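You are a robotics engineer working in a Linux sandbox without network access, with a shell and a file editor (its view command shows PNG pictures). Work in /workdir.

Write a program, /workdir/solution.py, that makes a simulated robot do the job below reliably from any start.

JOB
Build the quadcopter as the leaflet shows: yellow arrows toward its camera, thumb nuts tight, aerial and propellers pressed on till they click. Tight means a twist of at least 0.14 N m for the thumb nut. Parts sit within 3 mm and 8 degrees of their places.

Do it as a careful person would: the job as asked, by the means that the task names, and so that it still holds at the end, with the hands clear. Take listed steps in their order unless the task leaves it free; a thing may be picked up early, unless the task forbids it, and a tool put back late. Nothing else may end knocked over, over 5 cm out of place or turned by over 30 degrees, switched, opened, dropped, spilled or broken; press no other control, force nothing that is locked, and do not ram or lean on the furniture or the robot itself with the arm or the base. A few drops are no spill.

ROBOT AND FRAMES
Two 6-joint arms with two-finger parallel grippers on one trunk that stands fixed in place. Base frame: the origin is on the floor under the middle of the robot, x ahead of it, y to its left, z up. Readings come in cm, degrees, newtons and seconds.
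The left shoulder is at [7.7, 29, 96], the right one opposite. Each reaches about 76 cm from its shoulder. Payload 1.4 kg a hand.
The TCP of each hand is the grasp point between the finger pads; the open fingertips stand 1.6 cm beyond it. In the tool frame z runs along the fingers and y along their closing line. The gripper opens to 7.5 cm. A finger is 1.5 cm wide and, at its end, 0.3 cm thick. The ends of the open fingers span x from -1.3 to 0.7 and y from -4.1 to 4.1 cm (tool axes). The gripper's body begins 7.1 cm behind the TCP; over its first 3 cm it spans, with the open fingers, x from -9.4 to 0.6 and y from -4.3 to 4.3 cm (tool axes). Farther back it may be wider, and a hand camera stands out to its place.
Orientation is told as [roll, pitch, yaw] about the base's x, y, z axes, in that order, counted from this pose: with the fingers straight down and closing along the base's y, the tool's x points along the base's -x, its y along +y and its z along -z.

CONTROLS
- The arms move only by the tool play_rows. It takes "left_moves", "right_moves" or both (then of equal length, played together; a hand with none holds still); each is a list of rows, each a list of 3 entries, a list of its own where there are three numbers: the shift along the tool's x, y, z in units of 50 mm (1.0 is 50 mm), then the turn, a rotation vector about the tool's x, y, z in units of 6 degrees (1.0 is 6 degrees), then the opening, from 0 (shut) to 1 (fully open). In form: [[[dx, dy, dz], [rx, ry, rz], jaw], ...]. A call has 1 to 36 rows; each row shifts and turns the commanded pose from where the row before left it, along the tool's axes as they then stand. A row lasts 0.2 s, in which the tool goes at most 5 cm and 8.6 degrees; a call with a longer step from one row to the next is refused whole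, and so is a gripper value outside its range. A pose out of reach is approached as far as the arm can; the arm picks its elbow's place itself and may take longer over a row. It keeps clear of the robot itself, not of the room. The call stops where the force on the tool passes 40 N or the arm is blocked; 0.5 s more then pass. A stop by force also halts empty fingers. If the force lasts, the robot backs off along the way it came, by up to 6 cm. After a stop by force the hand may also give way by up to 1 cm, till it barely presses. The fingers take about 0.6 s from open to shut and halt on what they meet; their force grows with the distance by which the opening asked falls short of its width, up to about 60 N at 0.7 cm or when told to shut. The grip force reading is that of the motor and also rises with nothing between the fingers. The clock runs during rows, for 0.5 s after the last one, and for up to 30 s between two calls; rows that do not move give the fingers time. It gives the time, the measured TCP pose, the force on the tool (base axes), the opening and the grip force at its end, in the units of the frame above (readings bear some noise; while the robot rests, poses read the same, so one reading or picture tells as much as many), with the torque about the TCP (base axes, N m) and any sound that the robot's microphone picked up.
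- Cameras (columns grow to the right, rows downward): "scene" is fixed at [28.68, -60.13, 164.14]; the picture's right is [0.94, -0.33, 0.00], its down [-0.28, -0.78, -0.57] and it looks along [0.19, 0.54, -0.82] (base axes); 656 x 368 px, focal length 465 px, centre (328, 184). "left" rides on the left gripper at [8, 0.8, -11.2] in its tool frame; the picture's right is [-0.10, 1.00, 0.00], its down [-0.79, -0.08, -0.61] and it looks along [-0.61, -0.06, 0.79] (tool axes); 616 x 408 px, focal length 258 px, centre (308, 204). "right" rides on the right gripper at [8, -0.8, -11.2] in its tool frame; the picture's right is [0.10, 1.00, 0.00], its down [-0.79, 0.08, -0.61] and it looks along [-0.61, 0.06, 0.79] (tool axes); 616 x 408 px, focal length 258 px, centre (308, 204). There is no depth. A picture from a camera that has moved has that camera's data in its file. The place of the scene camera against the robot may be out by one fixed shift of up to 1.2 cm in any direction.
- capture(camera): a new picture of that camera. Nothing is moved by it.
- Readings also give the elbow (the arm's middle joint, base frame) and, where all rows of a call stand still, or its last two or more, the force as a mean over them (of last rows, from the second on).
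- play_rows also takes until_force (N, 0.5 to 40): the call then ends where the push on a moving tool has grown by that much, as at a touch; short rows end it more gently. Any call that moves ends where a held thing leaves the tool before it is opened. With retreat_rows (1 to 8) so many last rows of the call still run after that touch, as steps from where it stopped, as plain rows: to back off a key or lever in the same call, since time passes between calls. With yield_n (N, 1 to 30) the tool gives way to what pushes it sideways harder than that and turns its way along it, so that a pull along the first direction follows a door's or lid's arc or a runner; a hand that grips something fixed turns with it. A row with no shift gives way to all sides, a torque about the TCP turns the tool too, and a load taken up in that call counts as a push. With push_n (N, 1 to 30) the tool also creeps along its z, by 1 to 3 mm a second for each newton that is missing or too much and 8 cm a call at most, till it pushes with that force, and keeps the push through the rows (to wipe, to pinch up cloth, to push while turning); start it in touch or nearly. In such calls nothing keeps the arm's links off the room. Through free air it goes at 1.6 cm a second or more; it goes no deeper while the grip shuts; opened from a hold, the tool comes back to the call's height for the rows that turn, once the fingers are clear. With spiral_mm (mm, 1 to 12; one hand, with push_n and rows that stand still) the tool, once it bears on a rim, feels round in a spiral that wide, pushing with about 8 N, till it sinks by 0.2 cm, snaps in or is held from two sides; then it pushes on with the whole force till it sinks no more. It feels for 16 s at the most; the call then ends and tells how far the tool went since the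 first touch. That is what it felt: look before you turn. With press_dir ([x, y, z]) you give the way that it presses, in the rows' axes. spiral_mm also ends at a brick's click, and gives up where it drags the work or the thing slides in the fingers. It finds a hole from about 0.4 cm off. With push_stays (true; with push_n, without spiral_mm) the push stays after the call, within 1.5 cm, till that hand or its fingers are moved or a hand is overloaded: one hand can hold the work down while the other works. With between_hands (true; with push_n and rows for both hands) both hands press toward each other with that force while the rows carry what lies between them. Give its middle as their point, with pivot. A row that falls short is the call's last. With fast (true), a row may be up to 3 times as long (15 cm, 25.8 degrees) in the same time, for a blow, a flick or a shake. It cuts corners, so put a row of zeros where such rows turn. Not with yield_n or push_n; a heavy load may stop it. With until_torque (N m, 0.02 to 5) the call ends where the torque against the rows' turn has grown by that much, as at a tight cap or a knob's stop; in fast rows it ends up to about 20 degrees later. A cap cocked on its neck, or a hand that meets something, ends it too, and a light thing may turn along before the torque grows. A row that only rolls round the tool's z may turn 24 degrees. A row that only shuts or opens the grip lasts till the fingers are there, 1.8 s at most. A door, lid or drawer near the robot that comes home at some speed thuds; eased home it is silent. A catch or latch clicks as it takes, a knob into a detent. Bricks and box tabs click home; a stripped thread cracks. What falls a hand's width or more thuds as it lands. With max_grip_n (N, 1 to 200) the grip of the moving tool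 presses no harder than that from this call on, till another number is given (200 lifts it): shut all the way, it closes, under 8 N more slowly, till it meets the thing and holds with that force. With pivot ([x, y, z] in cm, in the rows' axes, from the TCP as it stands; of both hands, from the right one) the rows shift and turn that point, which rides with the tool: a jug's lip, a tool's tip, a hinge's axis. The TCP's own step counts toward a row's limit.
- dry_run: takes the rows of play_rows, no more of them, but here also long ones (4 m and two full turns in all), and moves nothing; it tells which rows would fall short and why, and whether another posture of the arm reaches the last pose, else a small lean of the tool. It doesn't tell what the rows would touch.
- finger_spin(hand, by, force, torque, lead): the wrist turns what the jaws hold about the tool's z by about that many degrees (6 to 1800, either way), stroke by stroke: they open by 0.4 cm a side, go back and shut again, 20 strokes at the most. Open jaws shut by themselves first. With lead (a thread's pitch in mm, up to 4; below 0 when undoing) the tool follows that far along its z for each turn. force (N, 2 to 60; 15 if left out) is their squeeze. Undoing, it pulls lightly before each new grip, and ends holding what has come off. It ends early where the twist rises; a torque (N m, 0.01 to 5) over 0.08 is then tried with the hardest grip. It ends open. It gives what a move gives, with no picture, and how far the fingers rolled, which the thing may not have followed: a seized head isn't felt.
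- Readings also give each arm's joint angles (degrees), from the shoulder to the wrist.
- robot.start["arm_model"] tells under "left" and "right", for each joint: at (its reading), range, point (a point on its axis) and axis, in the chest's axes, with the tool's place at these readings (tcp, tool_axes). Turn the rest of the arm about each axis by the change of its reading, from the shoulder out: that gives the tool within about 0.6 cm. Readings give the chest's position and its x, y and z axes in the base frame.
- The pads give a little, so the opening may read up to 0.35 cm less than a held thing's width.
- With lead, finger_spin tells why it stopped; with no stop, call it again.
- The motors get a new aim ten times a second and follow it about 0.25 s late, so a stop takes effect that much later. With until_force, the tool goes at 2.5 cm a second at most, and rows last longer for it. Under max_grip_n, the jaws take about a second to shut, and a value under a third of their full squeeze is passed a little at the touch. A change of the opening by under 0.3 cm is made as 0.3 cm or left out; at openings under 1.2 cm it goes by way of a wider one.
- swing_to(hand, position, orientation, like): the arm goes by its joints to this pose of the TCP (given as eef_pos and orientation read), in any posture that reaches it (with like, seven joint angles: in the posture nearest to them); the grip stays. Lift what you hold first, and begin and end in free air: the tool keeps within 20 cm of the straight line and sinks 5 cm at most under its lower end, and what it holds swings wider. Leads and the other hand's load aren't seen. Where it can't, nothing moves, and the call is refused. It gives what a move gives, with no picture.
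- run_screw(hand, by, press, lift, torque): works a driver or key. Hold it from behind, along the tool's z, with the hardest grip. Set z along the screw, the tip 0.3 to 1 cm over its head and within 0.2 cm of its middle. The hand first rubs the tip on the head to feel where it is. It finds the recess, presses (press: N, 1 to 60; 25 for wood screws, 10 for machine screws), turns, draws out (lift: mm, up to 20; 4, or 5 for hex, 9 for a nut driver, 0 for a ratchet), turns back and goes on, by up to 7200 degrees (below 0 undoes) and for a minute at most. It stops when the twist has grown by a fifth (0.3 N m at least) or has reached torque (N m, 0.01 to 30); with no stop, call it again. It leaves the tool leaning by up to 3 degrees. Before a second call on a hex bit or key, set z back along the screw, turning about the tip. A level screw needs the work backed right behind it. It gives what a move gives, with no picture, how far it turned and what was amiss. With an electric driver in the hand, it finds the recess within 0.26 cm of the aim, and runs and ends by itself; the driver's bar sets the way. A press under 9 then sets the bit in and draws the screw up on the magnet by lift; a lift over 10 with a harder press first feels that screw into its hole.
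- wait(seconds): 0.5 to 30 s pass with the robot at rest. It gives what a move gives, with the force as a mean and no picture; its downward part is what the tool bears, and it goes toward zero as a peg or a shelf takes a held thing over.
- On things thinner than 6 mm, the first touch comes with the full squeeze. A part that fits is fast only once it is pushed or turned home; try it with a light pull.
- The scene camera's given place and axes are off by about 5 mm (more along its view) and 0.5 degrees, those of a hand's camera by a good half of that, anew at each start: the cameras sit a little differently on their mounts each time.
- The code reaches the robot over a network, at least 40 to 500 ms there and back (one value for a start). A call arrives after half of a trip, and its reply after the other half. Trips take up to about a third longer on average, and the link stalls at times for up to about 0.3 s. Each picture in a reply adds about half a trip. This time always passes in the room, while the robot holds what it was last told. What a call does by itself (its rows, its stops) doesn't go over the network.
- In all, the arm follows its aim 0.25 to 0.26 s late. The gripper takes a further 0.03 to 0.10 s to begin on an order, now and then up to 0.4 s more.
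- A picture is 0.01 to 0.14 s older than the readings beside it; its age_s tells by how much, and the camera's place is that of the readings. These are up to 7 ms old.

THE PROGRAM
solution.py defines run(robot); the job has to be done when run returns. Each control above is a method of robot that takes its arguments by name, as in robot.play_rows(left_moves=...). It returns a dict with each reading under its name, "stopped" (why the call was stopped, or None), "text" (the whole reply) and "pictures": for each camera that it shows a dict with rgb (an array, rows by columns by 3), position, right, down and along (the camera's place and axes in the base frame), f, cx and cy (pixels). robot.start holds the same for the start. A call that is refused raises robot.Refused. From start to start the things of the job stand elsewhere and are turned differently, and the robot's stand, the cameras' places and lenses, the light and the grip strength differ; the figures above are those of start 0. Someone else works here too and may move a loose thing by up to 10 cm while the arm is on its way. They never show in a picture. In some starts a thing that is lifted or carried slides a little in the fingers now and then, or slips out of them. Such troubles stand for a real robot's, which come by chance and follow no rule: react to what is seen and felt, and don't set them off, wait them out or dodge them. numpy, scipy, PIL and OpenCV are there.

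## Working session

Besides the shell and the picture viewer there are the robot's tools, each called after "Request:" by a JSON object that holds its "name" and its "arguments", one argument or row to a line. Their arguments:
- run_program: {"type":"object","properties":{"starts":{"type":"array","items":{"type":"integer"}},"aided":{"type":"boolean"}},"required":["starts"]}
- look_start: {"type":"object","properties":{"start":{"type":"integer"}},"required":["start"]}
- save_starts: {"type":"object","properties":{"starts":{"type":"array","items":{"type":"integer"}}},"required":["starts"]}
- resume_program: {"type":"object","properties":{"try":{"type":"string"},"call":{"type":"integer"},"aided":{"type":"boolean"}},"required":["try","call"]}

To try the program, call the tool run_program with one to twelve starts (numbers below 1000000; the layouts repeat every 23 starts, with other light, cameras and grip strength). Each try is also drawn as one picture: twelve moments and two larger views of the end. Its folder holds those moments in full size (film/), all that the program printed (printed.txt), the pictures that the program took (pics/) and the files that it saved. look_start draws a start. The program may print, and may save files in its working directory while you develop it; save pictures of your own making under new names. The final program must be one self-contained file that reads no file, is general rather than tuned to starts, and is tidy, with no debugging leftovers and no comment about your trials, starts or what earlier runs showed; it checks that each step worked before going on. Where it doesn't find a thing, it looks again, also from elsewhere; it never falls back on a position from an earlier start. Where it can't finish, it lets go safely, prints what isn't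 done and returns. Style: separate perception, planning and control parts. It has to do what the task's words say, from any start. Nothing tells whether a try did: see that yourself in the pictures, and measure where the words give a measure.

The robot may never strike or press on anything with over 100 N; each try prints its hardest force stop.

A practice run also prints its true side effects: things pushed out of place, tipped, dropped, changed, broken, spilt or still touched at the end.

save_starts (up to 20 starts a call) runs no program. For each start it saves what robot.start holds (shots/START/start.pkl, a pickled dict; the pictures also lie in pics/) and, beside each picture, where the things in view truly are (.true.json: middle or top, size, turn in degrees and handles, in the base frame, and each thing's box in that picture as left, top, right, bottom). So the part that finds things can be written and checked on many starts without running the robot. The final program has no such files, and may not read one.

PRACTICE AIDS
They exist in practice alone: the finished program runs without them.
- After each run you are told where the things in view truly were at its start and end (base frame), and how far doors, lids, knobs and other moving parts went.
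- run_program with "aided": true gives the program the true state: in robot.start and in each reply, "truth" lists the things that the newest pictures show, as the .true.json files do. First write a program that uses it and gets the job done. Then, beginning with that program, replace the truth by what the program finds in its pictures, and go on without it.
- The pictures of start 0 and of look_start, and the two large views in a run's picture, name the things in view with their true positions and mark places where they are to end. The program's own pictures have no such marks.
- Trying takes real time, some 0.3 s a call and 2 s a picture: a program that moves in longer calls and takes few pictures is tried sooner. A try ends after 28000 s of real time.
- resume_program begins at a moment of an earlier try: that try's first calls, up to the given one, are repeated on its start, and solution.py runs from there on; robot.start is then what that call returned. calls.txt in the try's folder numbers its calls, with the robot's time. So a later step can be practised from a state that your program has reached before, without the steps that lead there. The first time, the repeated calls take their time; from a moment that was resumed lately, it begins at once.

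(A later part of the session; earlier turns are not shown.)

View /tmp/m.png

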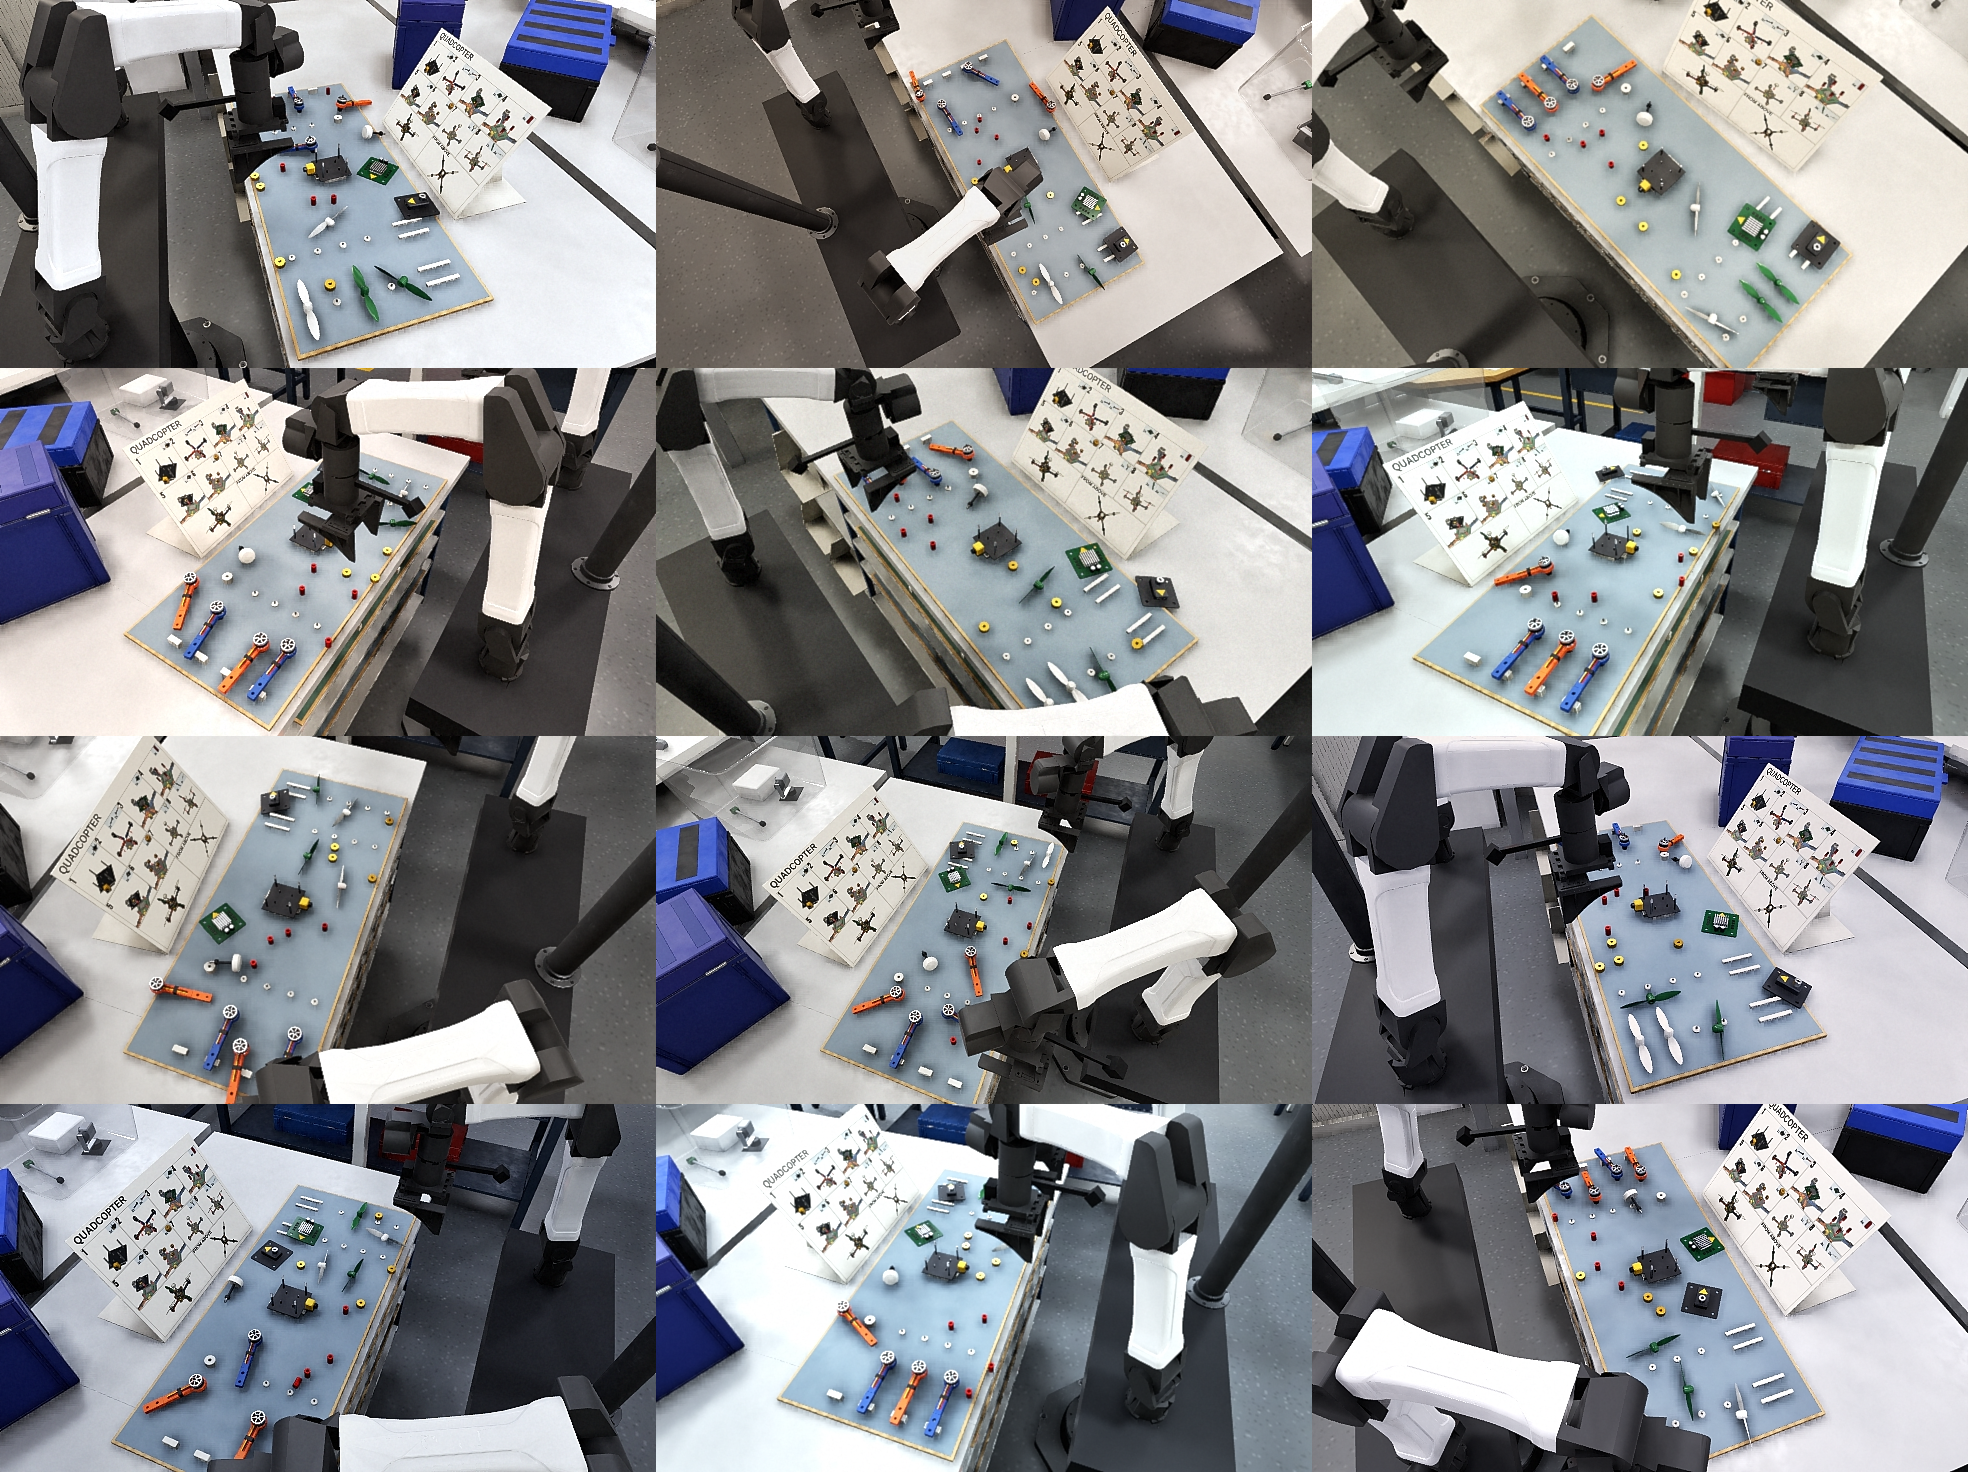

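```bash
mkdir -p /workdir/dev; cd /workdir; cat > dev/xlib.py <<'EOF'
import numpy as np, pickle, math
from scipy.spatial.transform import Rotation as Rot
DOWN=np.diag([-1.,1.,-1.])
def rpy2R(o): return Rot.from_euler('xyz',o,degrees=True).as_matrix()@DOWN
def R2rpy(R): return Rot.from_matrix(R@DOWN).as_euler('xyz',degrees=True)
LOG=[]
class Arm:
    def __init__(s,robot,side):
        s.r=robot; s.side=side; s.upd(robot.start); s.cp=s.p.copy(); s.cR=s.R.copy(); s.jaw=1.0
    def upd(s,d):
        s.d=d; s.p=np.array(d[s.side+'_eef_pos'],float); s.R=rpy2R(d[s.side+'_orientation'])
        LOG.append(d)
    def rows(s,p,R,jaw,step=3.,turn=7.,nmin=1):
        rv=Rot.from_matrix(s.cR.T@R).as_rotvec(degrees=True)
        n=max(nmin,math.ceil(np.linalg.norm(p-s.cp)/step),math.ceil(np.linalg.norm(rv)/turn))
        out=[];Rc=s.cR
        for i in range(n):
            out.append([list(Rc.T@(p-s.cp)/n/5),list(rv/n/6),jaw])
            Rc=Rc@Rot.from_rotvec(rv/n,degrees=True).as_matrix()
        return out
    def move(s,p,o,jaw=None,step=3.,turn=7.,nmin=1,show=True,**kw):
        p=np.array(p,float);R=rpy2R(o) if np.ndim(o)==1 else o
        if jaw is not None: s.jaw=jaw
        rows=s.rows(p,R,s.jaw,step,turn,nmin)
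        for i in range(0,len(rows),36):
            d=s.r.play_rows(**{s.side+'_moves':rows[i:i+36]},**kw)
        s.upd(d); s.cp=p; s.cR=R
        if show: print(s.side,'t',d['clock'],'cmd',p.round(2),R2rpy(R).round(1),'err',(s.p-p).round(2),Rot.from_matrix(s.R@R.T).as_rotvec(degrees=True).round(1),'F',d[s.side+'_ft_force'],'w',d[s.side+'_width'],d['stopped'],list(d.get('pictures',{})))
        return d
    def cap(s,c=None):
        d=s.r.capture(camera=c or s.side); LOG.append(d); return d
def dump(): pickle.dump(LOG,open('log.pkl','wb'))
EOF
cat > dev/x1.py <<'EOF'
def run(robot):
    print([m for m in dir(robot) if not m.startswith('_')])
    L=Arm(robot,'left');R=Arm(robot,'right')
    d=L.move([45,15,100],[0,0,0]); print(d['text']); print({k:type(v).__name__ for k,v in d.items()})
    d=L.cap(); print(d['text']); print({k:type(v).__name__ for k,v in d.items()})
    L.move([45,15,100],[0,0,0]);
    L.move([45,15,100],[0,0,0]);
    L.move([60,10,100],[0,-20,0]); L.cap()
    L.move([70,10,100],[0,-30,0]); L.cap()
    L.move([70,0,100],[0,-30,0]); L.cap()
    L.move([52,3,90],[0,0,0]); L.cap()
    L.move([52,3,86],[0,0,0]); L.cap()
    print(robot.dry_run(left_moves=[[[-4,0,0],[0,0,0],1],[[-4,0,0],[0,0,0],1]]))
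    dump()
EOF
cat dev/xlib.py dev/x1.py > solution.py
```

```text
(no output)
```

Request:
{"name": "run_program", "arguments": {
  "starts": [0],
  "aided": true
}}

```text
start 0: the program ran to its end; ended at 12 s after 15 calls; force stops 0; side effects: none; picture: runs/003_start0/film.png
truly, at the start (base frame, cm): motor arm middle [48.0, 33.5, 77.0], turned -91.0 degrees; motor arm middle [62.0, 37.3, 77.7], turned -90.0 degrees; motor arm middle [39.0, 37.4, 77.0], turned -64.0 degrees; motor arm middle [54.9, 39.8, 77.7], turned -78.0 degrees; power board middle [68.4, 5.5, 75.8], turned 100.0 degrees; spacer middle [36.3, 25.7, 76.1], turned 101.0 degrees; spacer middle [41.9, 6.9, 76.1], turned 84.0 degrees; spacer middle [43.7, 16.2, 76.1], turned 64.0 degrees; spacer middle [45.4, -0.4, 76.1], turned -176.0 degrees; controller deck middle [61.5, -9.7, 76.4], turned 146.0 degrees; thumb nut middle [37.4, 5.8, 75.6], turned 120.0 degrees; thumb nut middle [50.1, -5.2, 75.6], turned 96.0 degrees; thumb nut middle [51.5, -9.6, 75.6], turned -127.0 degrees; thumb nut middle [43.9, -35.8, 75.6], turned 36.0 degrees; satellite aerial middle [57.2, 23.5, 76.2], turned 139.0 degrees; propeller middle [37.7, -27.3, 75.8], turned -61.0 degrees
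truly, at the end (base frame, cm): motor arm middle [48.0, 33.5, 77.0], turned -91.0 degrees; motor arm middle [62.0, 37.3, 77.7], turned -90.0 degrees; motor arm middle [39.0, 37.4, 77.0], turned -64.0 degrees; motor arm middle [54.9, 39.8, 77.7], turned -78.0 degrees; power board middle [68.4, 5.5, 75.8], turned 100.0 degrees; spacer middle [41.9, 6.9, 76.1], turned 84.0 degrees; spacer middle [43.7, 16.2, 76.1], turned 64.0 degrees; spacer middle [45.4, -0.4, 76.1], turned -176.0 degrees; controller deck middle [61.5, -9.7, 76.4], turned 146.0 degrees; thumb nut middle [37.4, 5.8, 75.6], turned 120.0 degrees; thumb nut middle [50.1, -5.2, 75.6], turned 96.0 degrees; thumb nut middle [51.5, -9.6, 75.6], turned -127.0 degrees; thumb nut middle [43.9, -35.8, 75.6], turned 36.0 degrees; satellite aerial middle [57.2, 23.5, 76.2], turned 139.0 degrees; propeller middle [37.7, -27.3, 75.8], turned -61.0 degrees; propeller middle [50.1, -28.6, 75.8], turned 79.0 degrees
ped': None, 'text': 'left hand would fall short: row 1, 2 (row 1: joint 4 at its end (1 is at the shoulder); short by 4.2 cm and 0.0 degrees; no clear posture reaches the last pose from here)', 'left hand would fall short': 'row 1, 2 (row 1: joint 4 at its end (1 is at the shoulder); short by 4.2 cm and 0.0 degrees; no clear posture reaches the last pose from here)', 'truth': [{'name': 'motor arm', 'centre': [48.0, 33.5, 77.0], 'size': [13.3, 3.2, 5.4], 'yaw': -91.0, 'tilt': 9, 'foot_top_z': [73.3, 80.7]}, {'name': 'motor arm', 'centre': [62.0, 37.3, 77.7], 'size': [13.3, 3.2, 5.4], 'yaw': -90.0, 'tilt': 0, 'foot_top_z': [75.0, 80.4]}, {'name': 'motor arm', 'centre': [39.0, 37.4, 77.0], 'size': [13.3, 3.2, 5.4], 'yaw': -64.0, 'tilt': 9, 'foot_top_z': [73.3, 80.7]}, {'name': 'motor arm', 'centre': [54.9, 39.8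, 77.7], 'size': [13.3, 3.2, 5.4], 'yaw': -78.0, 'tilt': 0, 'foot_top_z': [75.0, 80.4]}, {'name': 'power board', 'centre': [68.4, 5.5, 75.8], 'size': [8.2, 8.2, 1.7], 'yaw': 100.0, 'tilt': 0, 'foot_top_z': [75.0, 76.7]}, {'name': 'spacer', 'centre': [36.3, 25.7, 76.1], 'size': [1.3, 1.3, 2.2], 'yaw': 101.0, 'tilt': 0, 'foot_top_z': [75.0, 77.2]}, {'name': 'spacer', 'centre': [41.9, 6.9, 76.1], 'size': [1.3, 1.3, 2.2], 'yaw': 84.0, 'tilt': 0, 'foot_top_z': [75.0, 77.2]}, {'name': 'spacer', 'centre': [43.7, 16.2, 76.1], 'size': [1.3, 1.3, 2.2], 'yaw': 64.0, 'tilt': 0, 'foot_top_z': [75.0, 77.2]}, {'name': 'spacer', 'centre': [45.4, -0.4, 76.1], 'size': [1.3, 1.3, 2.2], 'yaw': -176.0, 'tilt': 0, 'foot_top_z': [75.0, 77.2]}, {'name': 'controller deck', 'centre': [61.5, -9.7, 76.4], 'size': [8.2, 8.2, 2.9], 'yaw': 146.0, 'tilt': 0, 'foot_top_z': [75.0, 77.9]}, {'name': 'thumb nut', 'centre': [37.4, 5.8, 75.6], 'size': [2.1, 2.1, 1.2], 'yaw': 120.0, 'tilt': 0, 'foot_top_z': [75.0, 76.2]}, {'name': 'thumb nut', 'centre': [50.1, -5.2, 75.6], 'size': [2.1, 2.1, 1.2], 'yaw': 96.0, 'tilt': 0, 'foot_top_z': [75.0, 76.2]}, {'name': 'thumb nut', 'centre': [51.5, -9.6, 75.6], 'size': [2.1, 2.1, 1.2], 'yaw': -127.0, 'tilt': 0, 'foot_top_z': [75.0, 76.2]}, {'name': 'thumb nut', 'centre': [43.9, -35.8, 75.6], 'size': [2.1, 2.1, 1.2], 'yaw': 36.0, 'tilt': 0, 'foot_top_z': [75.0, 76.2]}, {'name': 'satellite aerial', 'centre': [57.2, 23.5, 76.2], 'size': [3.8, 3.8, 6.8], 'yaw': 139.0, 'tilt': 74, 'foot_top_z': [73.2, 79.3]}, {'name': 'propeller', 'centre': [37.7, -27.3, 75.8], 'size': [12.7, 1.7, 2.1], 'yaw': -61.0, 'tilt': 93, 'foot_top_z': [74.9, 76.8]}], 'pictures': {}}
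```

```bash
cd /workdir; ls runs/003_start0 runs/003_start0/pics; cut -c1-420 runs/003_start0/printed.txt | grep -v "^right_\|^chest" | head -60; cat runs/003_start0/calls.txt | cut -c1-200
```

```text
runs/003_start0:
calls.txt
film
film.png
log.pkl
pics
printed.txt
solution.py

runs/003_start0/pics:
000_left.json
000_left.png
000_right.json
000_right.png
000_scene.json
000_scene.png
002_left.json
002_left.png
006_left.json
006_left.png
009_left.json
009_left.png
011_left.json
011_left.png
013_left.json
013_left.png
015_left.json
015_left.png
['Refused', 'start']
left t 1.2 cmd [ 45.  15. 100.] [0. 0. 0.] err [-5.43 -1.68 -0.22] [-1.6 -2.9 -0. ] F [-3.8, 2.1, -4.1] w 7.49 None []
clock: 1.2
left_eef_pos: [39.57, 13.32, 99.78]
left_orientation: [-1.6, -2.9, 0.0]
left_ft_force: [-3.8, 2.1, -4.1]
left_moment: [-0.09, -0.27, 0.01]
left_width: 7.49
left_gripper_force: 0.1
left_joint angles: [23.6, 30.6, 0.0, 61.1, 85.0, 89.7, 23.6]
left_elbow: [20.11, 23.8, 118.71]
left hand out of reach, approached as far as the arm can: row 3 (row 3: joint 4 at its end (1 is at the shoulder); short by 0.7 cm and 0.0 degrees)
left joints allow a turn about the tool's z of: [150.0, -90.0]
{'stopped': 'NoneType', 'text': 'str', 'clock': 'float', 'left_eef_pos': 'list', 'left_orientation': 'list', 'left_ft_force': 'list', 'left_moment': 'list', 'left_width': 'float', 'left_gripper_force': 'float', 'left_joint angles': 'list', 'left_elbow': 'list', 'left hand out of reach, approached as far as the arm can': 'str', 'right_eef_pos': 'list', 'right_orientation': 'list', 'right_ft_force': 'list', 'right_mome
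taken
{'stopped': 'NoneType', 'text': 'str', 'taken': 'str', 'truth': 'list', 'pictures': 'dict'}
left t 2.4 cmd [ 45.  15. 100.] [0. 0. 0.] err [-5.41 -1.67 -0.22] [-1.6 -3.   0.1] F [-2.7, 1.2, -1.4] w 7.49 None []
left t 3.3 cmd [ 45.  15. 100.] [0. 0. 0.] err [-5.41 -1.67 -0.22] [-1.6 -3.   0.1] F [-2.0, 0.6, -1.3] w 7.49 None []
left t 4.6 cmd [ 60.  10. 100.] [  0. -20.   0.] err [-13.72   1.21  -0.21] [-2.4  7.5 -0.1] F [-5.2, 2.3, -4.8] w 7.49 None []
left t 6.3 cmd [ 70.  10. 100.] [  0. -30.   0.] err [-16.82   0.11  -0.46] [-4.8  6.7 -0.8] F [-9.8, 4.5, -6.4] w 7.49 None []
left t 7.5 cmd [ 70.   0. 100.] [  0. -30.   0.] err [-16.84   9.45  -0.61] [-4.8  6.5 -0.8] F [5.3, -3.4, -0.4] w 7.49 None []
left t 9.8 cmd [52.  3. 90.] [0. 0. 0.] err [-22.92  11.26   4.04] [-0.8 15.9 -0.3] F [5.5, -2.3, 0.4] w 7.49 None []
left t 11.2 cmd [52.  3. 86.] [0. 0. 0.] err [-24.36  11.31   3.88] [-0.6 16.2 -0.4] F [1.1, -0.5, 0.6] w 7.49 None []
{'stopped': None, 'text': 'left hand would fall short: row 1, 2 (row 1: joint 4 at its end (1 is at the shoulder); short by 4.2 cm and 0.0 degrees; no clear posture reaches the last pose from here)', 'left hand would fall short': 'row 1, 2 (row 1: joint 4 at its end (1 is at the shoulder); short by 4.2 cm and 0.0 degrees; no clear posture reaches the last pose from here)', 'truth': [{'name': 'motor arm', 'centre': [4
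1 1.2 s play_rows
2 1.4 s capture
3 2.4 s play_rows
4 3.3 s play_rows
5 4.6 s play_rows
6 4.7 s capture
7 6.3 s play_rows
8 6.5 s capture
9 7.5 s play_rows
10 7.6 s capture
11 9.8 s play_rows
12 10.0 s capture
13 11.2 s play_rows
14 11.4 s capture
15 11.6 s dry_run
```

```bash
cd /workdir; cat > dev/kin.py <<'EOF'
class Kin:
    IDX=[0,1,3,4,5,6]
    def __init__(s,start,side):
        m=start['arm_model'][side]; I=s.IDX
        C=np.array(start['chest axes']).T; o=np.array(start['chest position'])
        s.q0=np.radians(np.array(m['at'])[I]); s.lim=np.radians(np.array(m['range'])[I])
        s.pt=np.array(m['point'])[I]@C.T+o; ax=np.array(m['axis'])[I]@C.T; s.ax=ax/np.linalg.norm(ax,axis=1)[:,None]
        s.tcp=C@np.array(m['tcp'])+o; s.R0=Rot.from_matrix(C@np.array(m['tool_axes']).T).as_matrix()
        s.K=[np.array([[0,-a[2],a[1]],[a[2],0,-a[0]],[-a[1],a[0],0]]) for a in s.ax]
    def fk(s,q):
        R=np.eye(3);t=np.zeros(3);P=[];A=[]
        for i in range(6):
            P.append(R@s.pt[i]+t);A.append(R@s.ax[i])
            d=q[i]-s.q0[i];Ri=np.eye(3)+math.sin(d)*s.K[i]+(1-math.cos(d))*s.K[i]@s.K[i]
            t=t+R@(s.pt[i]-Ri@s.pt[i]);R=R@Ri
        return R@s.tcp+t,R@s.R0,np.array(P),np.array(A)
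    def ik(s,p,R,q=None,margin=0.03,it=60):
        q=np.radians([0,50,60,50,90,0.]) if q is None else q.copy()
        lo=s.lim[:,0]+margin;hi=s.lim[:,1]-margin
        for k in range(it):
            pp,RR,P,A=s.fk(q)
            e=np.r_[p-pp,20*Rot.from_matrix(R@RR.T).as_rotvec()]
            if np.linalg.norm(e)<0.01: break
            J=np.vstack([np.cross(A,pp-P).T,20*A.T])
            dq=np.linalg.solve(J.T@J+1.0*np.eye(6),J.T@e)
            q=np.clip(q+dq*min(1,0.4/np.abs(dq).max()),lo,hi)
        return q,np.linalg.norm(e)
EOF
cat > /tmp/t.py <<'EOF'
exec(open('dev/xlib.py').read());exec(open('dev/kin.py').read())
st=pickle.load(open('shots/0/start.pkl','rb'))
K=Kin(st,'left');KR=Kin(st,'right')
log=pickle.load(open('runs/003_start0/log.pkl','rb'))
for d in log:
    if 'left_joint angles' in d:
        q=np.radians(np.array(d['left_joint angles'])[K.IDX]);p,R,P,A=K.fk(q);print(np.degrees(q).round(0),(p-d['left_eef_pos']).round(2),(R2rpy(R)-d['left_orientation']).round(1))
for k in (K,KR):
  p,R,P,A=k.fk(np.radians([0,90,0,0,90,0]));print(p.round(2),R.round(2),P.round(2),A.round(2),sep='\n')
# max radial reach for tilt & spin
for z in (76,80,84,90,100):
  print('z',z)
  for spin in (0,45,90,110):
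    out=[]
    for tilt in (0,10,20,30,40,50,60,75):
        best=0;q=None
        for r in np.arange(30,82,1.):
            R=Rot.from_euler('y',-tilt,degrees=True).as_matrix()@Rot.from_euler('z',spin,degrees=True).as_matrix()@DOWN
            q,e=K.ik(np.array([6+r,30,z]),R,q)
            if e<0.05: best=r
        out.append(int(best))
    print('  spin',spin,out)
EOF
python3 /tmp/t.py
```

```text
[31. 16. 82. 82. 90. 31.] [ 0.02 -0.04 -0.04] [-0. -0.  0.]
[31. 16. 82. 82. 90. 31.] [ 0.02 -0.04 -0.04] [-0. -0.  0.]
[24. 31. 61. 85. 90. 24.] [ 0.03  0.01 -0.01] [ 0.  -0.   0.1]
[24. 31. 61. 85. 90. 24.] [ 0.02  0.02 -0.01] [ 0.1  0.1 -0. ]
[24. 31. 61. 85. 90. 24.] [ 0.02  0.02 -0.01] [ 0.1  0.1 -0. ]
[24. 41. 44. 83. 93. 24.] [-0.01  0.01 -0.03] [-0.  0.  0.]
[22. 51. 28. 78. 94. 22.] [0.02 0.04 0.01] [-0. -0.  0.]
[23. 52. 27. 78. 95. 23.] [ 0.01  0.   -0.04] [ 0.  0. -0.]
[26. 23. 90. 80. 82. 25.] [ 0.03  0.01 -0.03] [ 0. -0.  0.]
[ 27.  23. 101.  71.  82.  26.] [ 0.03  0.02 -0.03] [-0.1 -0.1 -0. ]
[82.93 30.04 97.6 ]
[[-0. -0.  1.]
 [-0.  1.  0.]
 [-1. -0. -0.]]
[[  6.    30.    91.9 ]
 [  8.    30.    95.99]
 [ 34.4   30.01  95.99]
 [ 58.89  30.02 102.  ]
 [ 66.29  30.03 105.95]
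 [ 69.82  30.03 102.  ]]
[[ 0.  0. -1.]
 [-0.  1.  0.]
 [-0.  1.  0.]
 [-0.  1.  0.]
 [ 0.  0.  1.]
 [-1. -0.  0.]]
[ 82.96 -29.96  97.6 ]
[[ 0. -0.  1.]
 [ 0.  1.  0.]
 [-1.  0.  0.]]
[[  6.02 -30.    91.9 ]
 [  8.02 -29.99  95.99]
 [ 34.43 -29.98  96.  ]
 [ 58.93 -29.97 101.99]
 [ 66.33 -29.97 105.95]
 [ 69.85 -29.96 102.  ]]
[[ 0.  0.  1.]
 [-0.  1.  0.]
 [-0.  1. -0.]
 [-0.  1. -0.]
 [ 0.  0. -1.]
 [ 1.  0.  0.]]
z 76
  spin 0 [49, 53, 57, 61, 65, 69, 72, 74]
  spin 45 [50, 54, 58, 62, 66, 69, 72, 74]
  spin 90 [53, 57, 61, 65, 68, 71, 73, 74]
  spin 110 [54, 59, 63, 66, 70, 72, 74, 74]
z 80
  spin 0 [48, 52, 57, 61, 65, 69, 72, 75]
  spin 45 [49, 54, 58, 62, 66, 69, 72, 75]
  spin 90 [52, 57, 61, 65, 68, 71, 74, 75]
  spin 110 [54, 58, 62, 66, 70, 72, 74, 75]
z 84
  spin 0 [47, 52, 56, 60, 64, 68, 72, 75]
  spin 45 [48, 53, 57, 61, 65, 69, 72, 75]
  spin 90 [51, 56, 60, 64, 68, 71, 74, 76]
  spin 110 [53, 57, 62, 66, 69, 72, 75, 76]
z 90
  spin 0 [45, 50, 54, 59, 63, 67, 71, 75]
  spin 45 [46, 51, 55, 60, 64, 68, 72, 75]
  spin 90 [49, 54, 58, 63, 67, 71, 73, 76]
  spin 110 [50, 56, 60, 64, 68, 72, 74, 77]
z 100
  spin 0 [34, 43, 49, 54, 59, 63, 68, 73]
  spin 45 [35, 44, 50, 55, 60, 65, 69, 74]
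  spin 90 [38, 47, 54, 59, 63, 68, 71, 75]
  spin 110 [39, 49, 56, 60, 65, 69, 72, 76]
```

```bash
cd /workdir; cat >> dev/xlib.py <<'EOF'
def ray(pic,u,v):
    d=np.array(pic['along'])+np.array(pic['right'])*(u-pic['cx'])/pic['f']+np.array(pic['down'])*(v-pic['cy'])/pic['f']
    return d/np.linalg.norm(d)
def onplane(pic,u,v,z):
    d=ray(pic,u,v);o=np.array(pic['position']);return o+d*(z-o[2])/d[2]
def proj(pic,P):
    D=np.asarray(P,float)-np.array(pic['position']);w=D@np.array(pic['along'])
    return np.stack([pic['cx']+pic['f']*(D@np.array(pic['right']))/w,pic['cy']+pic['f']*(D@np.array(pic['down']))/w],-1)
def aim(side,p,tilt,spin=0.,head=None):
    if head is None: head=math.degrees(math.atan2(p[1]-(30 if side=='left' else -30),p[0]-6))
    return Rot.from_euler('ZYZ',[head,-tilt,spin],degrees=True).as_matrix()@DOWN
EOF
cat > /tmp/t.py <<'EOF'
exec(open('dev/xlib.py').read());exec(open('dev/kin.py').read())
st=pickle.load(open('shots/0/start.pkl','rb'));p=st['scene']
for u,v,z in [(391,90,74.3),(474,211,74.3),(347,162,77),(330,156,77),(512,309,75),(349,38,75)]: print(onplane(p,u,v,z).round(1))
o=onplane(p,474,211,74.3)
for z in (90,95,100): print(onplane(p,578,112,z).round(1))
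EOF
python3 /tmp/t.py
```

```text
Traceback (most recent call last):
  File "/tmp/t.py", line 2, in <module>
    st=pickle.load(open('shots/0/start.pkl','rb'));p=st['scene']
                                                     ~~^^^^^^^^^
KeyError: 'scene'
```

```bash
cd /workdir; sed -i "s/st\['scene'\]/st['pictures']['scene']/" /tmp/t.py; python3 /tmp/t.py
```

```text
[76.  21.9 74.3]
[ 78.  -19.7  74.3]
[55.1  1.  77. ]
[51.9  4.  77. ]
[ 73.3 -42.3  75. ]
[72.8 45.5 75. ]
[103.2 -12.1  90. ]
[ 98.2 -15.4  95. ]
[ 93.2 -18.6 100. ]
```

```bash
cd /workdir; cat > dev/x1.py <<'EOF'
def run(robot):
    L=Arm(robot,'left');R=Arm(robot,'right')
    def go(A,p,tilt,spin=0,head=None,cap=True):
        o=aim(A.side,p,tilt,spin,head)
        q,e=Kin(robot.start,A.side).ik(np.array(p,float),o)
        if e>0.1: print('unreach',p,tilt,spin,e);return
        A.move(p,o)
        if cap: A.cap()
    go(L,[50,15,98],35)
    go(L,[70,14,98],55,head=0)
    go(L,[76,14,98],70,head=0)
    go(L,[73,14,91],58,head=0)
    go(L,[70,2,91],58,head=-5)
    go(L,[73,2,97],70,head=-5)
    go(L,[58,2,90],35)
    go(L,[57,2,85],30)
    go(L,[57,2,85],30,spin=45)
    go(L,[57,2,85],30,spin=90)
    go(L,[57,2,85],30,spin=0,cap=False)
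    go(L,[57,2,85],30,spin=-45)
    go(L,[57,2,85],30,spin=-90)
    go(L,[45,30,92],20,cap=False)
    go(L,[52,36,86],10)
    go(L,[52,36,86],10,spin=-80)
    go(L,[57,24,84],20)
    go(L,[40,40,95],10,cap=False)
    go(R,[50,-15,98],35)
    go(R,[70,-12,98],55,head=0)
    go(R,[76,-12,98],70,head=0)
    go(R,[73,-12,91],58,head=0)
    go(R,[62,-10,85],35)
    go(R,[68,4,86],55)
    go(R,[51,-8,84],25)
    go(R,[50,-28,84],10)
    go(R,[50,-28,84],10,spin=80)
    go(R,[40,-30,95],10,cap=False)
    dump()
    print(' '*3000)
EOF
cat dev/xlib.py dev/kin.py dev/x1.py > solution.py
```

```text
(no output)
```

Request:
{"name": "run_program", "arguments": {
  "starts": [0],
  "aided": true
}}

```text
start 0: the program ran to its end; ended at 60 s after 44 calls; force stops 0; side effects: none; picture: runs/004_start0/film.png
truly, at the start (base frame, cm): motor arm middle [48.0, 33.5, 77.0], turned -91.0 degrees; motor arm middle [62.0, 37.3, 77.7], turned -90.0 degrees; motor arm middle [39.0, 37.4, 77.0], turned -64.0 degrees; motor arm middle [54.9, 39.8, 77.7], turned -78.0 degrees; power board middle [68.4, 5.5, 75.8], turned 100.0 degrees; spacer middle [36.3, 25.7, 76.1], turned 101.0 degrees; spacer middle [41.9, 6.9, 76.1], turned 84.0 degrees; spacer middle [43.7, 16.2, 76.1], turned 64.0 degrees; spacer middle [45.4, -0.4, 76.1], turned -176.0 degrees; controller deck middle [61.5, -9.7, 76.4], turned 146.0 degrees; thumb nut middle [37.4, 5.8, 75.6], turned 120.0 degrees; thumb nut middle [50.1, -5.2, 75.6], turned 96.0 degrees; thumb nut middle [51.5, -9.6, 75.6], turned -127.0 degrees; thumb nut middle [43.9, -35.8, 75.6], turned 36.0 degrees; satellite aerial middle [57.2, 23.5, 76.2], turned 139.0 degrees; propeller middle [37.7, -27.3, 75.8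], turned -61.0 degrees
truly, at the end (base frame, cm): motor arm middle [48.0, 33.5, 77.0], turned -91.0 degrees; motor arm middle [62.0, 37.3, 77.7], turned -90.0 degrees; motor arm middle [39.0, 37.4, 77.0], turned -64.0 degrees; motor arm middle [54.9, 39.8, 77.7], turned -78.0 degrees; power board middle [68.4, 5.5, 75.8], turned 100.0 degrees; spacer middle [36.3, 25.7, 76.1], turned 101.0 degrees; spacer middle [43.7, 16.2, 76.1], turned 64.0 degrees; spacer middle [45.4, -0.4, 76.1], turned -176.0 degrees; controller deck middle [61.5, -9.7, 76.4], turned 146.0 degrees; thumb nut middle [50.1, -5.2, 75.6], turned 96.0 degrees; thumb nut middle [51.5, -9.6, 75.6], turned -127.0 degrees; thumb nut middle [43.9, -35.8, 75.6], turned 36.0 degrees; satellite aerial middle [57.2, 23.5, 76.2], turned 139.0 degrees; propeller middle [37.7, -27.3, 75.8], turned -61.0 degrees; propeller middle [50.1, -28.6, 75.8], turned 79.0 degrees; propeller middle [57.4, -36.8, 75.8], turned -103.0 degrees
```

```bash
cd /workdir; cut -c1-200 runs/004_start0/printed.txt | sed 's/np.float64//g' | head -30; cat > dev/mont.py <<'EOF'
import sys,cv2,numpy as np,glob,os
def mont(files,cols=3,scale=1.0,out='/tmp/m.png',crop=None):
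    ims=[]
    for f in files:
        im=cv2.imread(f) if isinstance(f,str) else f
        if crop: im=im[crop[1]:crop[3],crop[0]:crop[2]]
        im=cv2.resize(im,None,fx=scale,fy=scale,interpolation=cv2.INTER_CUBIC if scale>1 else cv2.INTER_AREA)
        if isinstance(f,str): cv2.putText(im,os.path.basename(f)[:-4],(3,14),0,0.5,(0,255,255),1)
        ims.append(im)
    h=max(i.shape[0] for i in ims);w=max(i.shape[1] for i in ims)
    ims=[np.pad(i,((0,h-i.shape[0]),(0,w-i.shape[1]),(0,0))) for i in ims]
    while len(ims)%cols: ims.append(np.zeros_like(ims[0]))
    cv2.imwrite(out,np.vstack([np.hstack(ims[i:i+cols]) for i in range(0,len(ims),cols)]))
if __name__=='__main__':
    a=sys.argv[1:];cols=int(a[0]);sc=float(a[1]);crop=None
    if ',' in a[2]: crop=[int(x) for x in a[2].split(',')];a=a[1:]
    mont(a[2:],cols,sc,crop=crop)
EOF
python3 dev/mont.py 4 0.75 $(ls runs/004_start0/pics/*.png | tail -n +4)
```

```text
left t 2.0 cmd [50. 15. 98.] [  0.  -35.  -18.8] err [-0.06  0.21  0.04] [-0.1 -0.2  0.3] F [-1.8, 0.7, -1.6] w 7.49 None []
left t 4.6 cmd [70. 14. 98.] [  0. -55.   0.] err [ 0.48 -0.31  1.28] [-0.4 -1.9 -0.5] F [1.0, -0.5, -0.5] w 7.49 None []
left t 6.1 cmd [76. 14. 98.] [  0. -70.   0.] err [ 0.3  -0.05  2.48] [-0.8 -2.7 -0.2] F [0.9, -0.1, 1.6] w 7.49 None []
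left t 7.9 cmd [73. 14. 91.] [  0. -58.   0.] err [-0.3   0.35 -1.71] [ 0.8  2.4 -0. ] F [13.0, -3.3, -1.8] w 7.49 None []
unreach [70, 2, 91] 58 0 0.2750773644140002
unreach [73, 2, 97] 70 0 0.4919020399688528
left t 10.3 cmd [58.  2. 90.] [ -0.  -35.  -28.3] err [-0.06  0.14 -0.67] [0.1 0.5 0.1] F [-9.2, 4.9, -2.6] w 7.49 None []
left t 11.9 cmd [57.  2. 85.] [  0.  -30.  -28.8] err [0.35 0.05 0.17] [-0.2 -0.2  0.1] F [-11.6, 7.0, -1.9] w 7.49 None []
left t 14.2 cmd [57.  2. 85.] [-22.2 -20.7  20.3] err [-0.04  0.06 -0.37] [ 0.4  0.4 -0.1] F [11.4, -6.6, -0.5] w 7.49 None []
left t 16.5 cmd [57.  2. 85.] [-30.    0.   61.2] err [-0.12 -0.03 -0.33] [0.3 0.3 0.1] F [9.4, -4.0, -1.7] w 7.49 None []
left t 20.1 cmd [57.  2. 85.] [  0.  -30.  -28.8] err [0.22 0.01 0.32] [-0.2 -0.1  0.3] F [-6.6, 2.9, -1.3] w 7.49 None []
left t 22.2 cmd [57.  2. 85.] [ 22.2 -20.7 -77.9] err [-0.04  0.04 -0.46] [0.1 0.5 0.3] F [4.6, -2.0, -0.5] w 7.49 None []
left t 24.5 cmd [57.  2. 85.] [  30.     0.  -118.8] err [ 0.    0.17 -0.41] [0.2 0.7 0.2] F [-3.0, 2.1, 0.2] w 7.49 None []
left t 28.9 cmd [45. 30. 92.] [  0. -20.   0.] err [ 0.14 -0.07 -0.32] [0.1 0.  0.1] F [1.0, 0.3, -2.4] w 7.49 None []
left t 30.4 cmd [52. 36. 86.] [  0.  -10.    7.4] err [0.25 0.1  0.06] [ 0.  -0.3 -0.2] F [-8.0, -0.5, -0.9] w 7.49 None []
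left t 33.8 cmd [52. 36. 86.] [  9.9  -1.7 -72.7] err [-0.1   0.03 -0.24] [-0.1  0.1  0.3] F [6.5, -0.1, -0.3] w 7.49 None []
left t 36.7 cmd [57. 24. 84.] [  0.  -20.   -6.7] err [-0.09  0.07 -0.04] [-0.3 -0.1 -0.2] F [-9.3, 1.2, -0.5] w 7.49 None []
left t 39.5 cmd [40. 40. 95.] [ -0.  -10.   16.4] err [-0.03 -0.07 -0.02] [0.1 0.  0.2] F [4.0, 1.3, 1.5] w 7.49 None []
right t 43.0 cmd [ 50. -15.  98.] [ -0.  -35.   18.8] err [-0.13  0.    0.15] [ 0.   0.1 -0.2] F [-4.6, -1.7, -2.4] w 7.49 None []
right t 45.5 cmd [ 70. -12.  98.] [  0. -55.   0.] err [-0.03  0.    0.18] [ 0.2 -0.5  0.1] F [-5.7, -1.8, -0.4] w 7.49 None []
unreach [76, -12, 98] 70 0 0.14822004485129783
right t 47.1 cmd [ 73. -12.  91.] [  0. -58.   0.] err [-0.12  0.2  -0.07] [0.1 0.2 0.3] F [-1.7, 0.0, -1.1] w 7.49 None []
right t 49.0 cmd [ 62. -10.  85.] [ -0.  -35.   19.7] err [ 0.08 -0.25 -0.43] [ 0.1  0.2 -0.2] F [9.3, 3.3, -0.8] w 7.49 None []
unreach [68, 4, 86] 55 0 0.30522889023390876
right t 50.8 cmd [51. -8. 84.] [ -0.  -25.   26.1] err [ 0.08  0.04 -0.42] [-0.   0.2  0.1] F [6.4, 2.2, -0.8] w 7.49 None []
right t 53.4 cmd [ 50. -28.  84.] [ -0.  -10.    2.6] err [ 0.12 -0.08 -0.05] [ 0.2 -0.1 -0.2] F [2.3, -0.4, -0.2] w 7.49 None []
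right t 56.8 cmd [ 50. -28.  84.] [-9.9 -1.7 82.8] err [-0.05 -0.16 -0.16] [-0.1  0.3 -0.2] F [7.2, 0.9, -0.2] w 7.49 None []
right t 60.1 cmd [ 40. -30.  95.] [  0. -10.   0.] err [ 0.02 -0.01  0.04] [-0.2  0.2  0.4] F [0.7, 0.7, -0.6] w 7.49 None []
                                                                                                                                                                                                        
```

View /tmp/m.png

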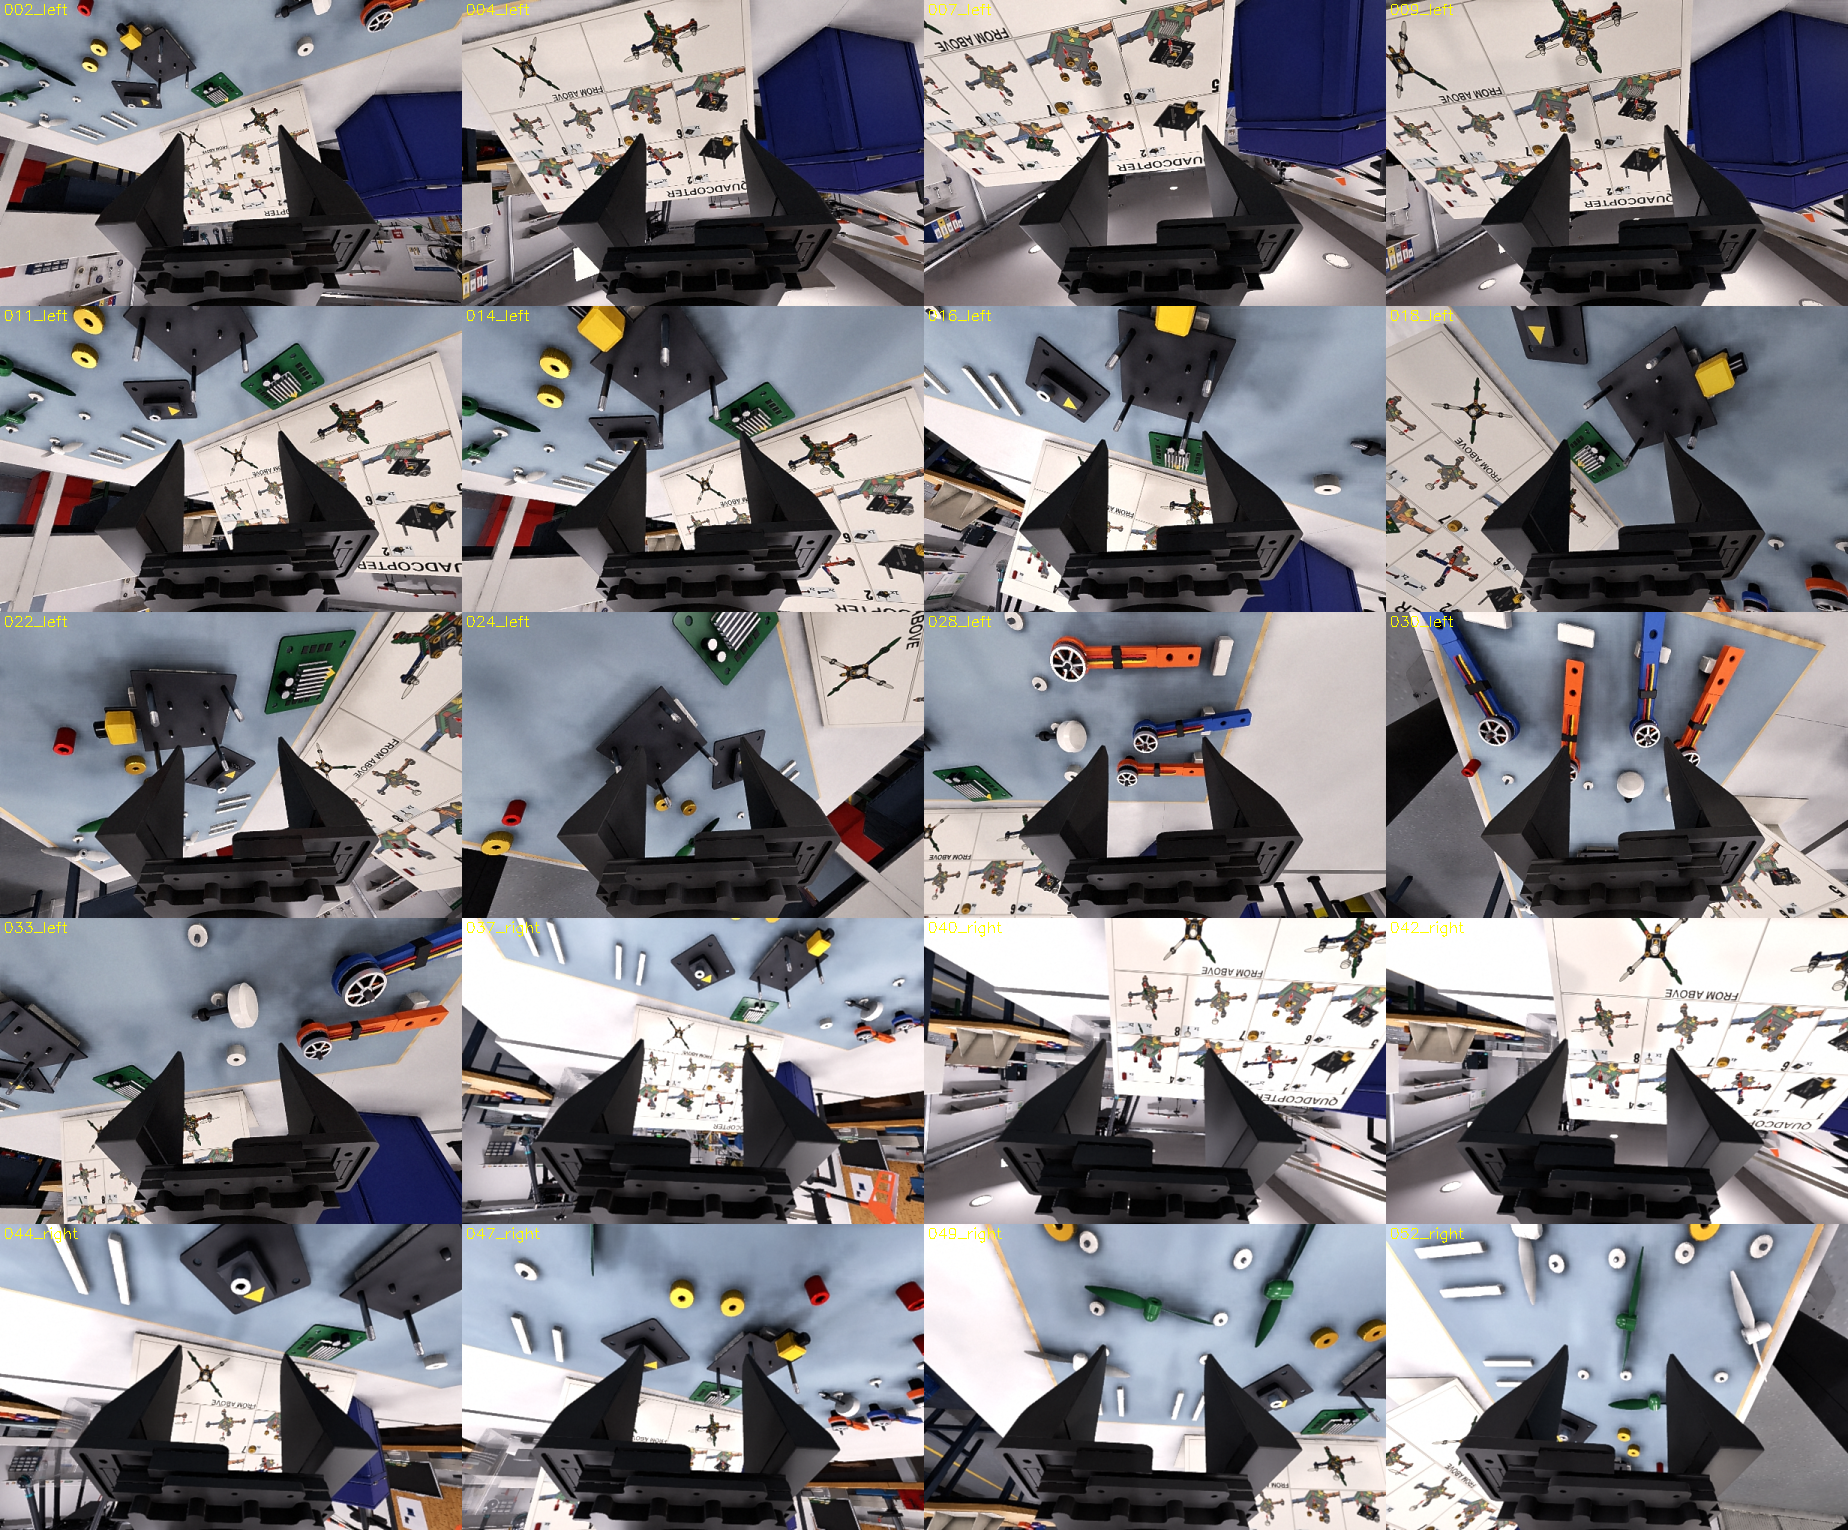

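```bash
cd /workdir; cat > /tmp/t.py <<'EOF'
import cv2,numpy as np,glob
ref=cv2.imread('runs/004_start0/pics/000_scene.png')
# reference from scene of start 7
im=cv2.imread('shots/0/pics/000_scene.png')
src=np.float32([[459,-6],[578,112],[474,211],[391,90]])
W,H=1600,1280
Hm=cv2.getPerspectiveTransform(src,np.float32([[0,0],[W,0],[W,H],[0,H]]))
ref=cv2.warpPerspective(im,Hm,(W,H),flags=cv2.INTER_CUBIC)
import json
exec(open('dev/xlib.py').read())
def load(f):
    p=json.load(open(f[:-4]+'.json'));return p
ps=load('shots/0/pics/000_scene.png')
A=onplane(ps,391,90,74.3);B=onplane(ps,474,211,74.3)
# plane: choose height so that top edge is perpendicular
best=min((abs((onplane(ps,578,112,z)-B)@(B-A)),z) for z in np.arange(85,110,.1))[1]
C=onplane(ps,578,112,best);D=A+C-B;print(A,B,C)
acc=np.zeros((H,W,3));ws=np.zeros((H,W))
g=lambda x:cv2.GaussianBlur(cv2.cvtColor(cv2.resize(x,None,fx=.25,fy=.25,interpolation=cv2.INTER_AREA),cv2.COLOR_BGR2GRAY).astype(np.float32),(0,0),2)
outs=[]
for n in ['004_left','007_left','009_left','014_left','018_left','022_left','040_right','042_right']:
    f=f'runs/004_start0/pics/{n}.png';p=load(f);im=cv2.imread(f)
    Hm=cv2.getPerspectiveTransform(np.float32(proj(p,[D,C,B,A])),np.float32([[0,0],[W,0],[W,H],[0,H]]))
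    w=cv2.warpPerspective(im,Hm,(W,H),flags=cv2.INTER_CUBIC);cv2.imwrite(f'/tmp/l_{n}.png',w)
a=cv2.imread('/tmp/l_007_left.png');b=cv2.imread('/tmp/l_042_right.png');c=cv2.imread('/tmp/l_009_left.png')
cv2.imwrite('/tmp/a.png',np.hstack([a[:,:1000],b[:,700:]]))
EOF
python3 /tmp/t.py
```

```text
[76.03467988 21.93581187 74.3       ] [ 77.99340298 -19.67093735  74.3       ] [ 92.57304844 -19.0023281  100.6       ]
```

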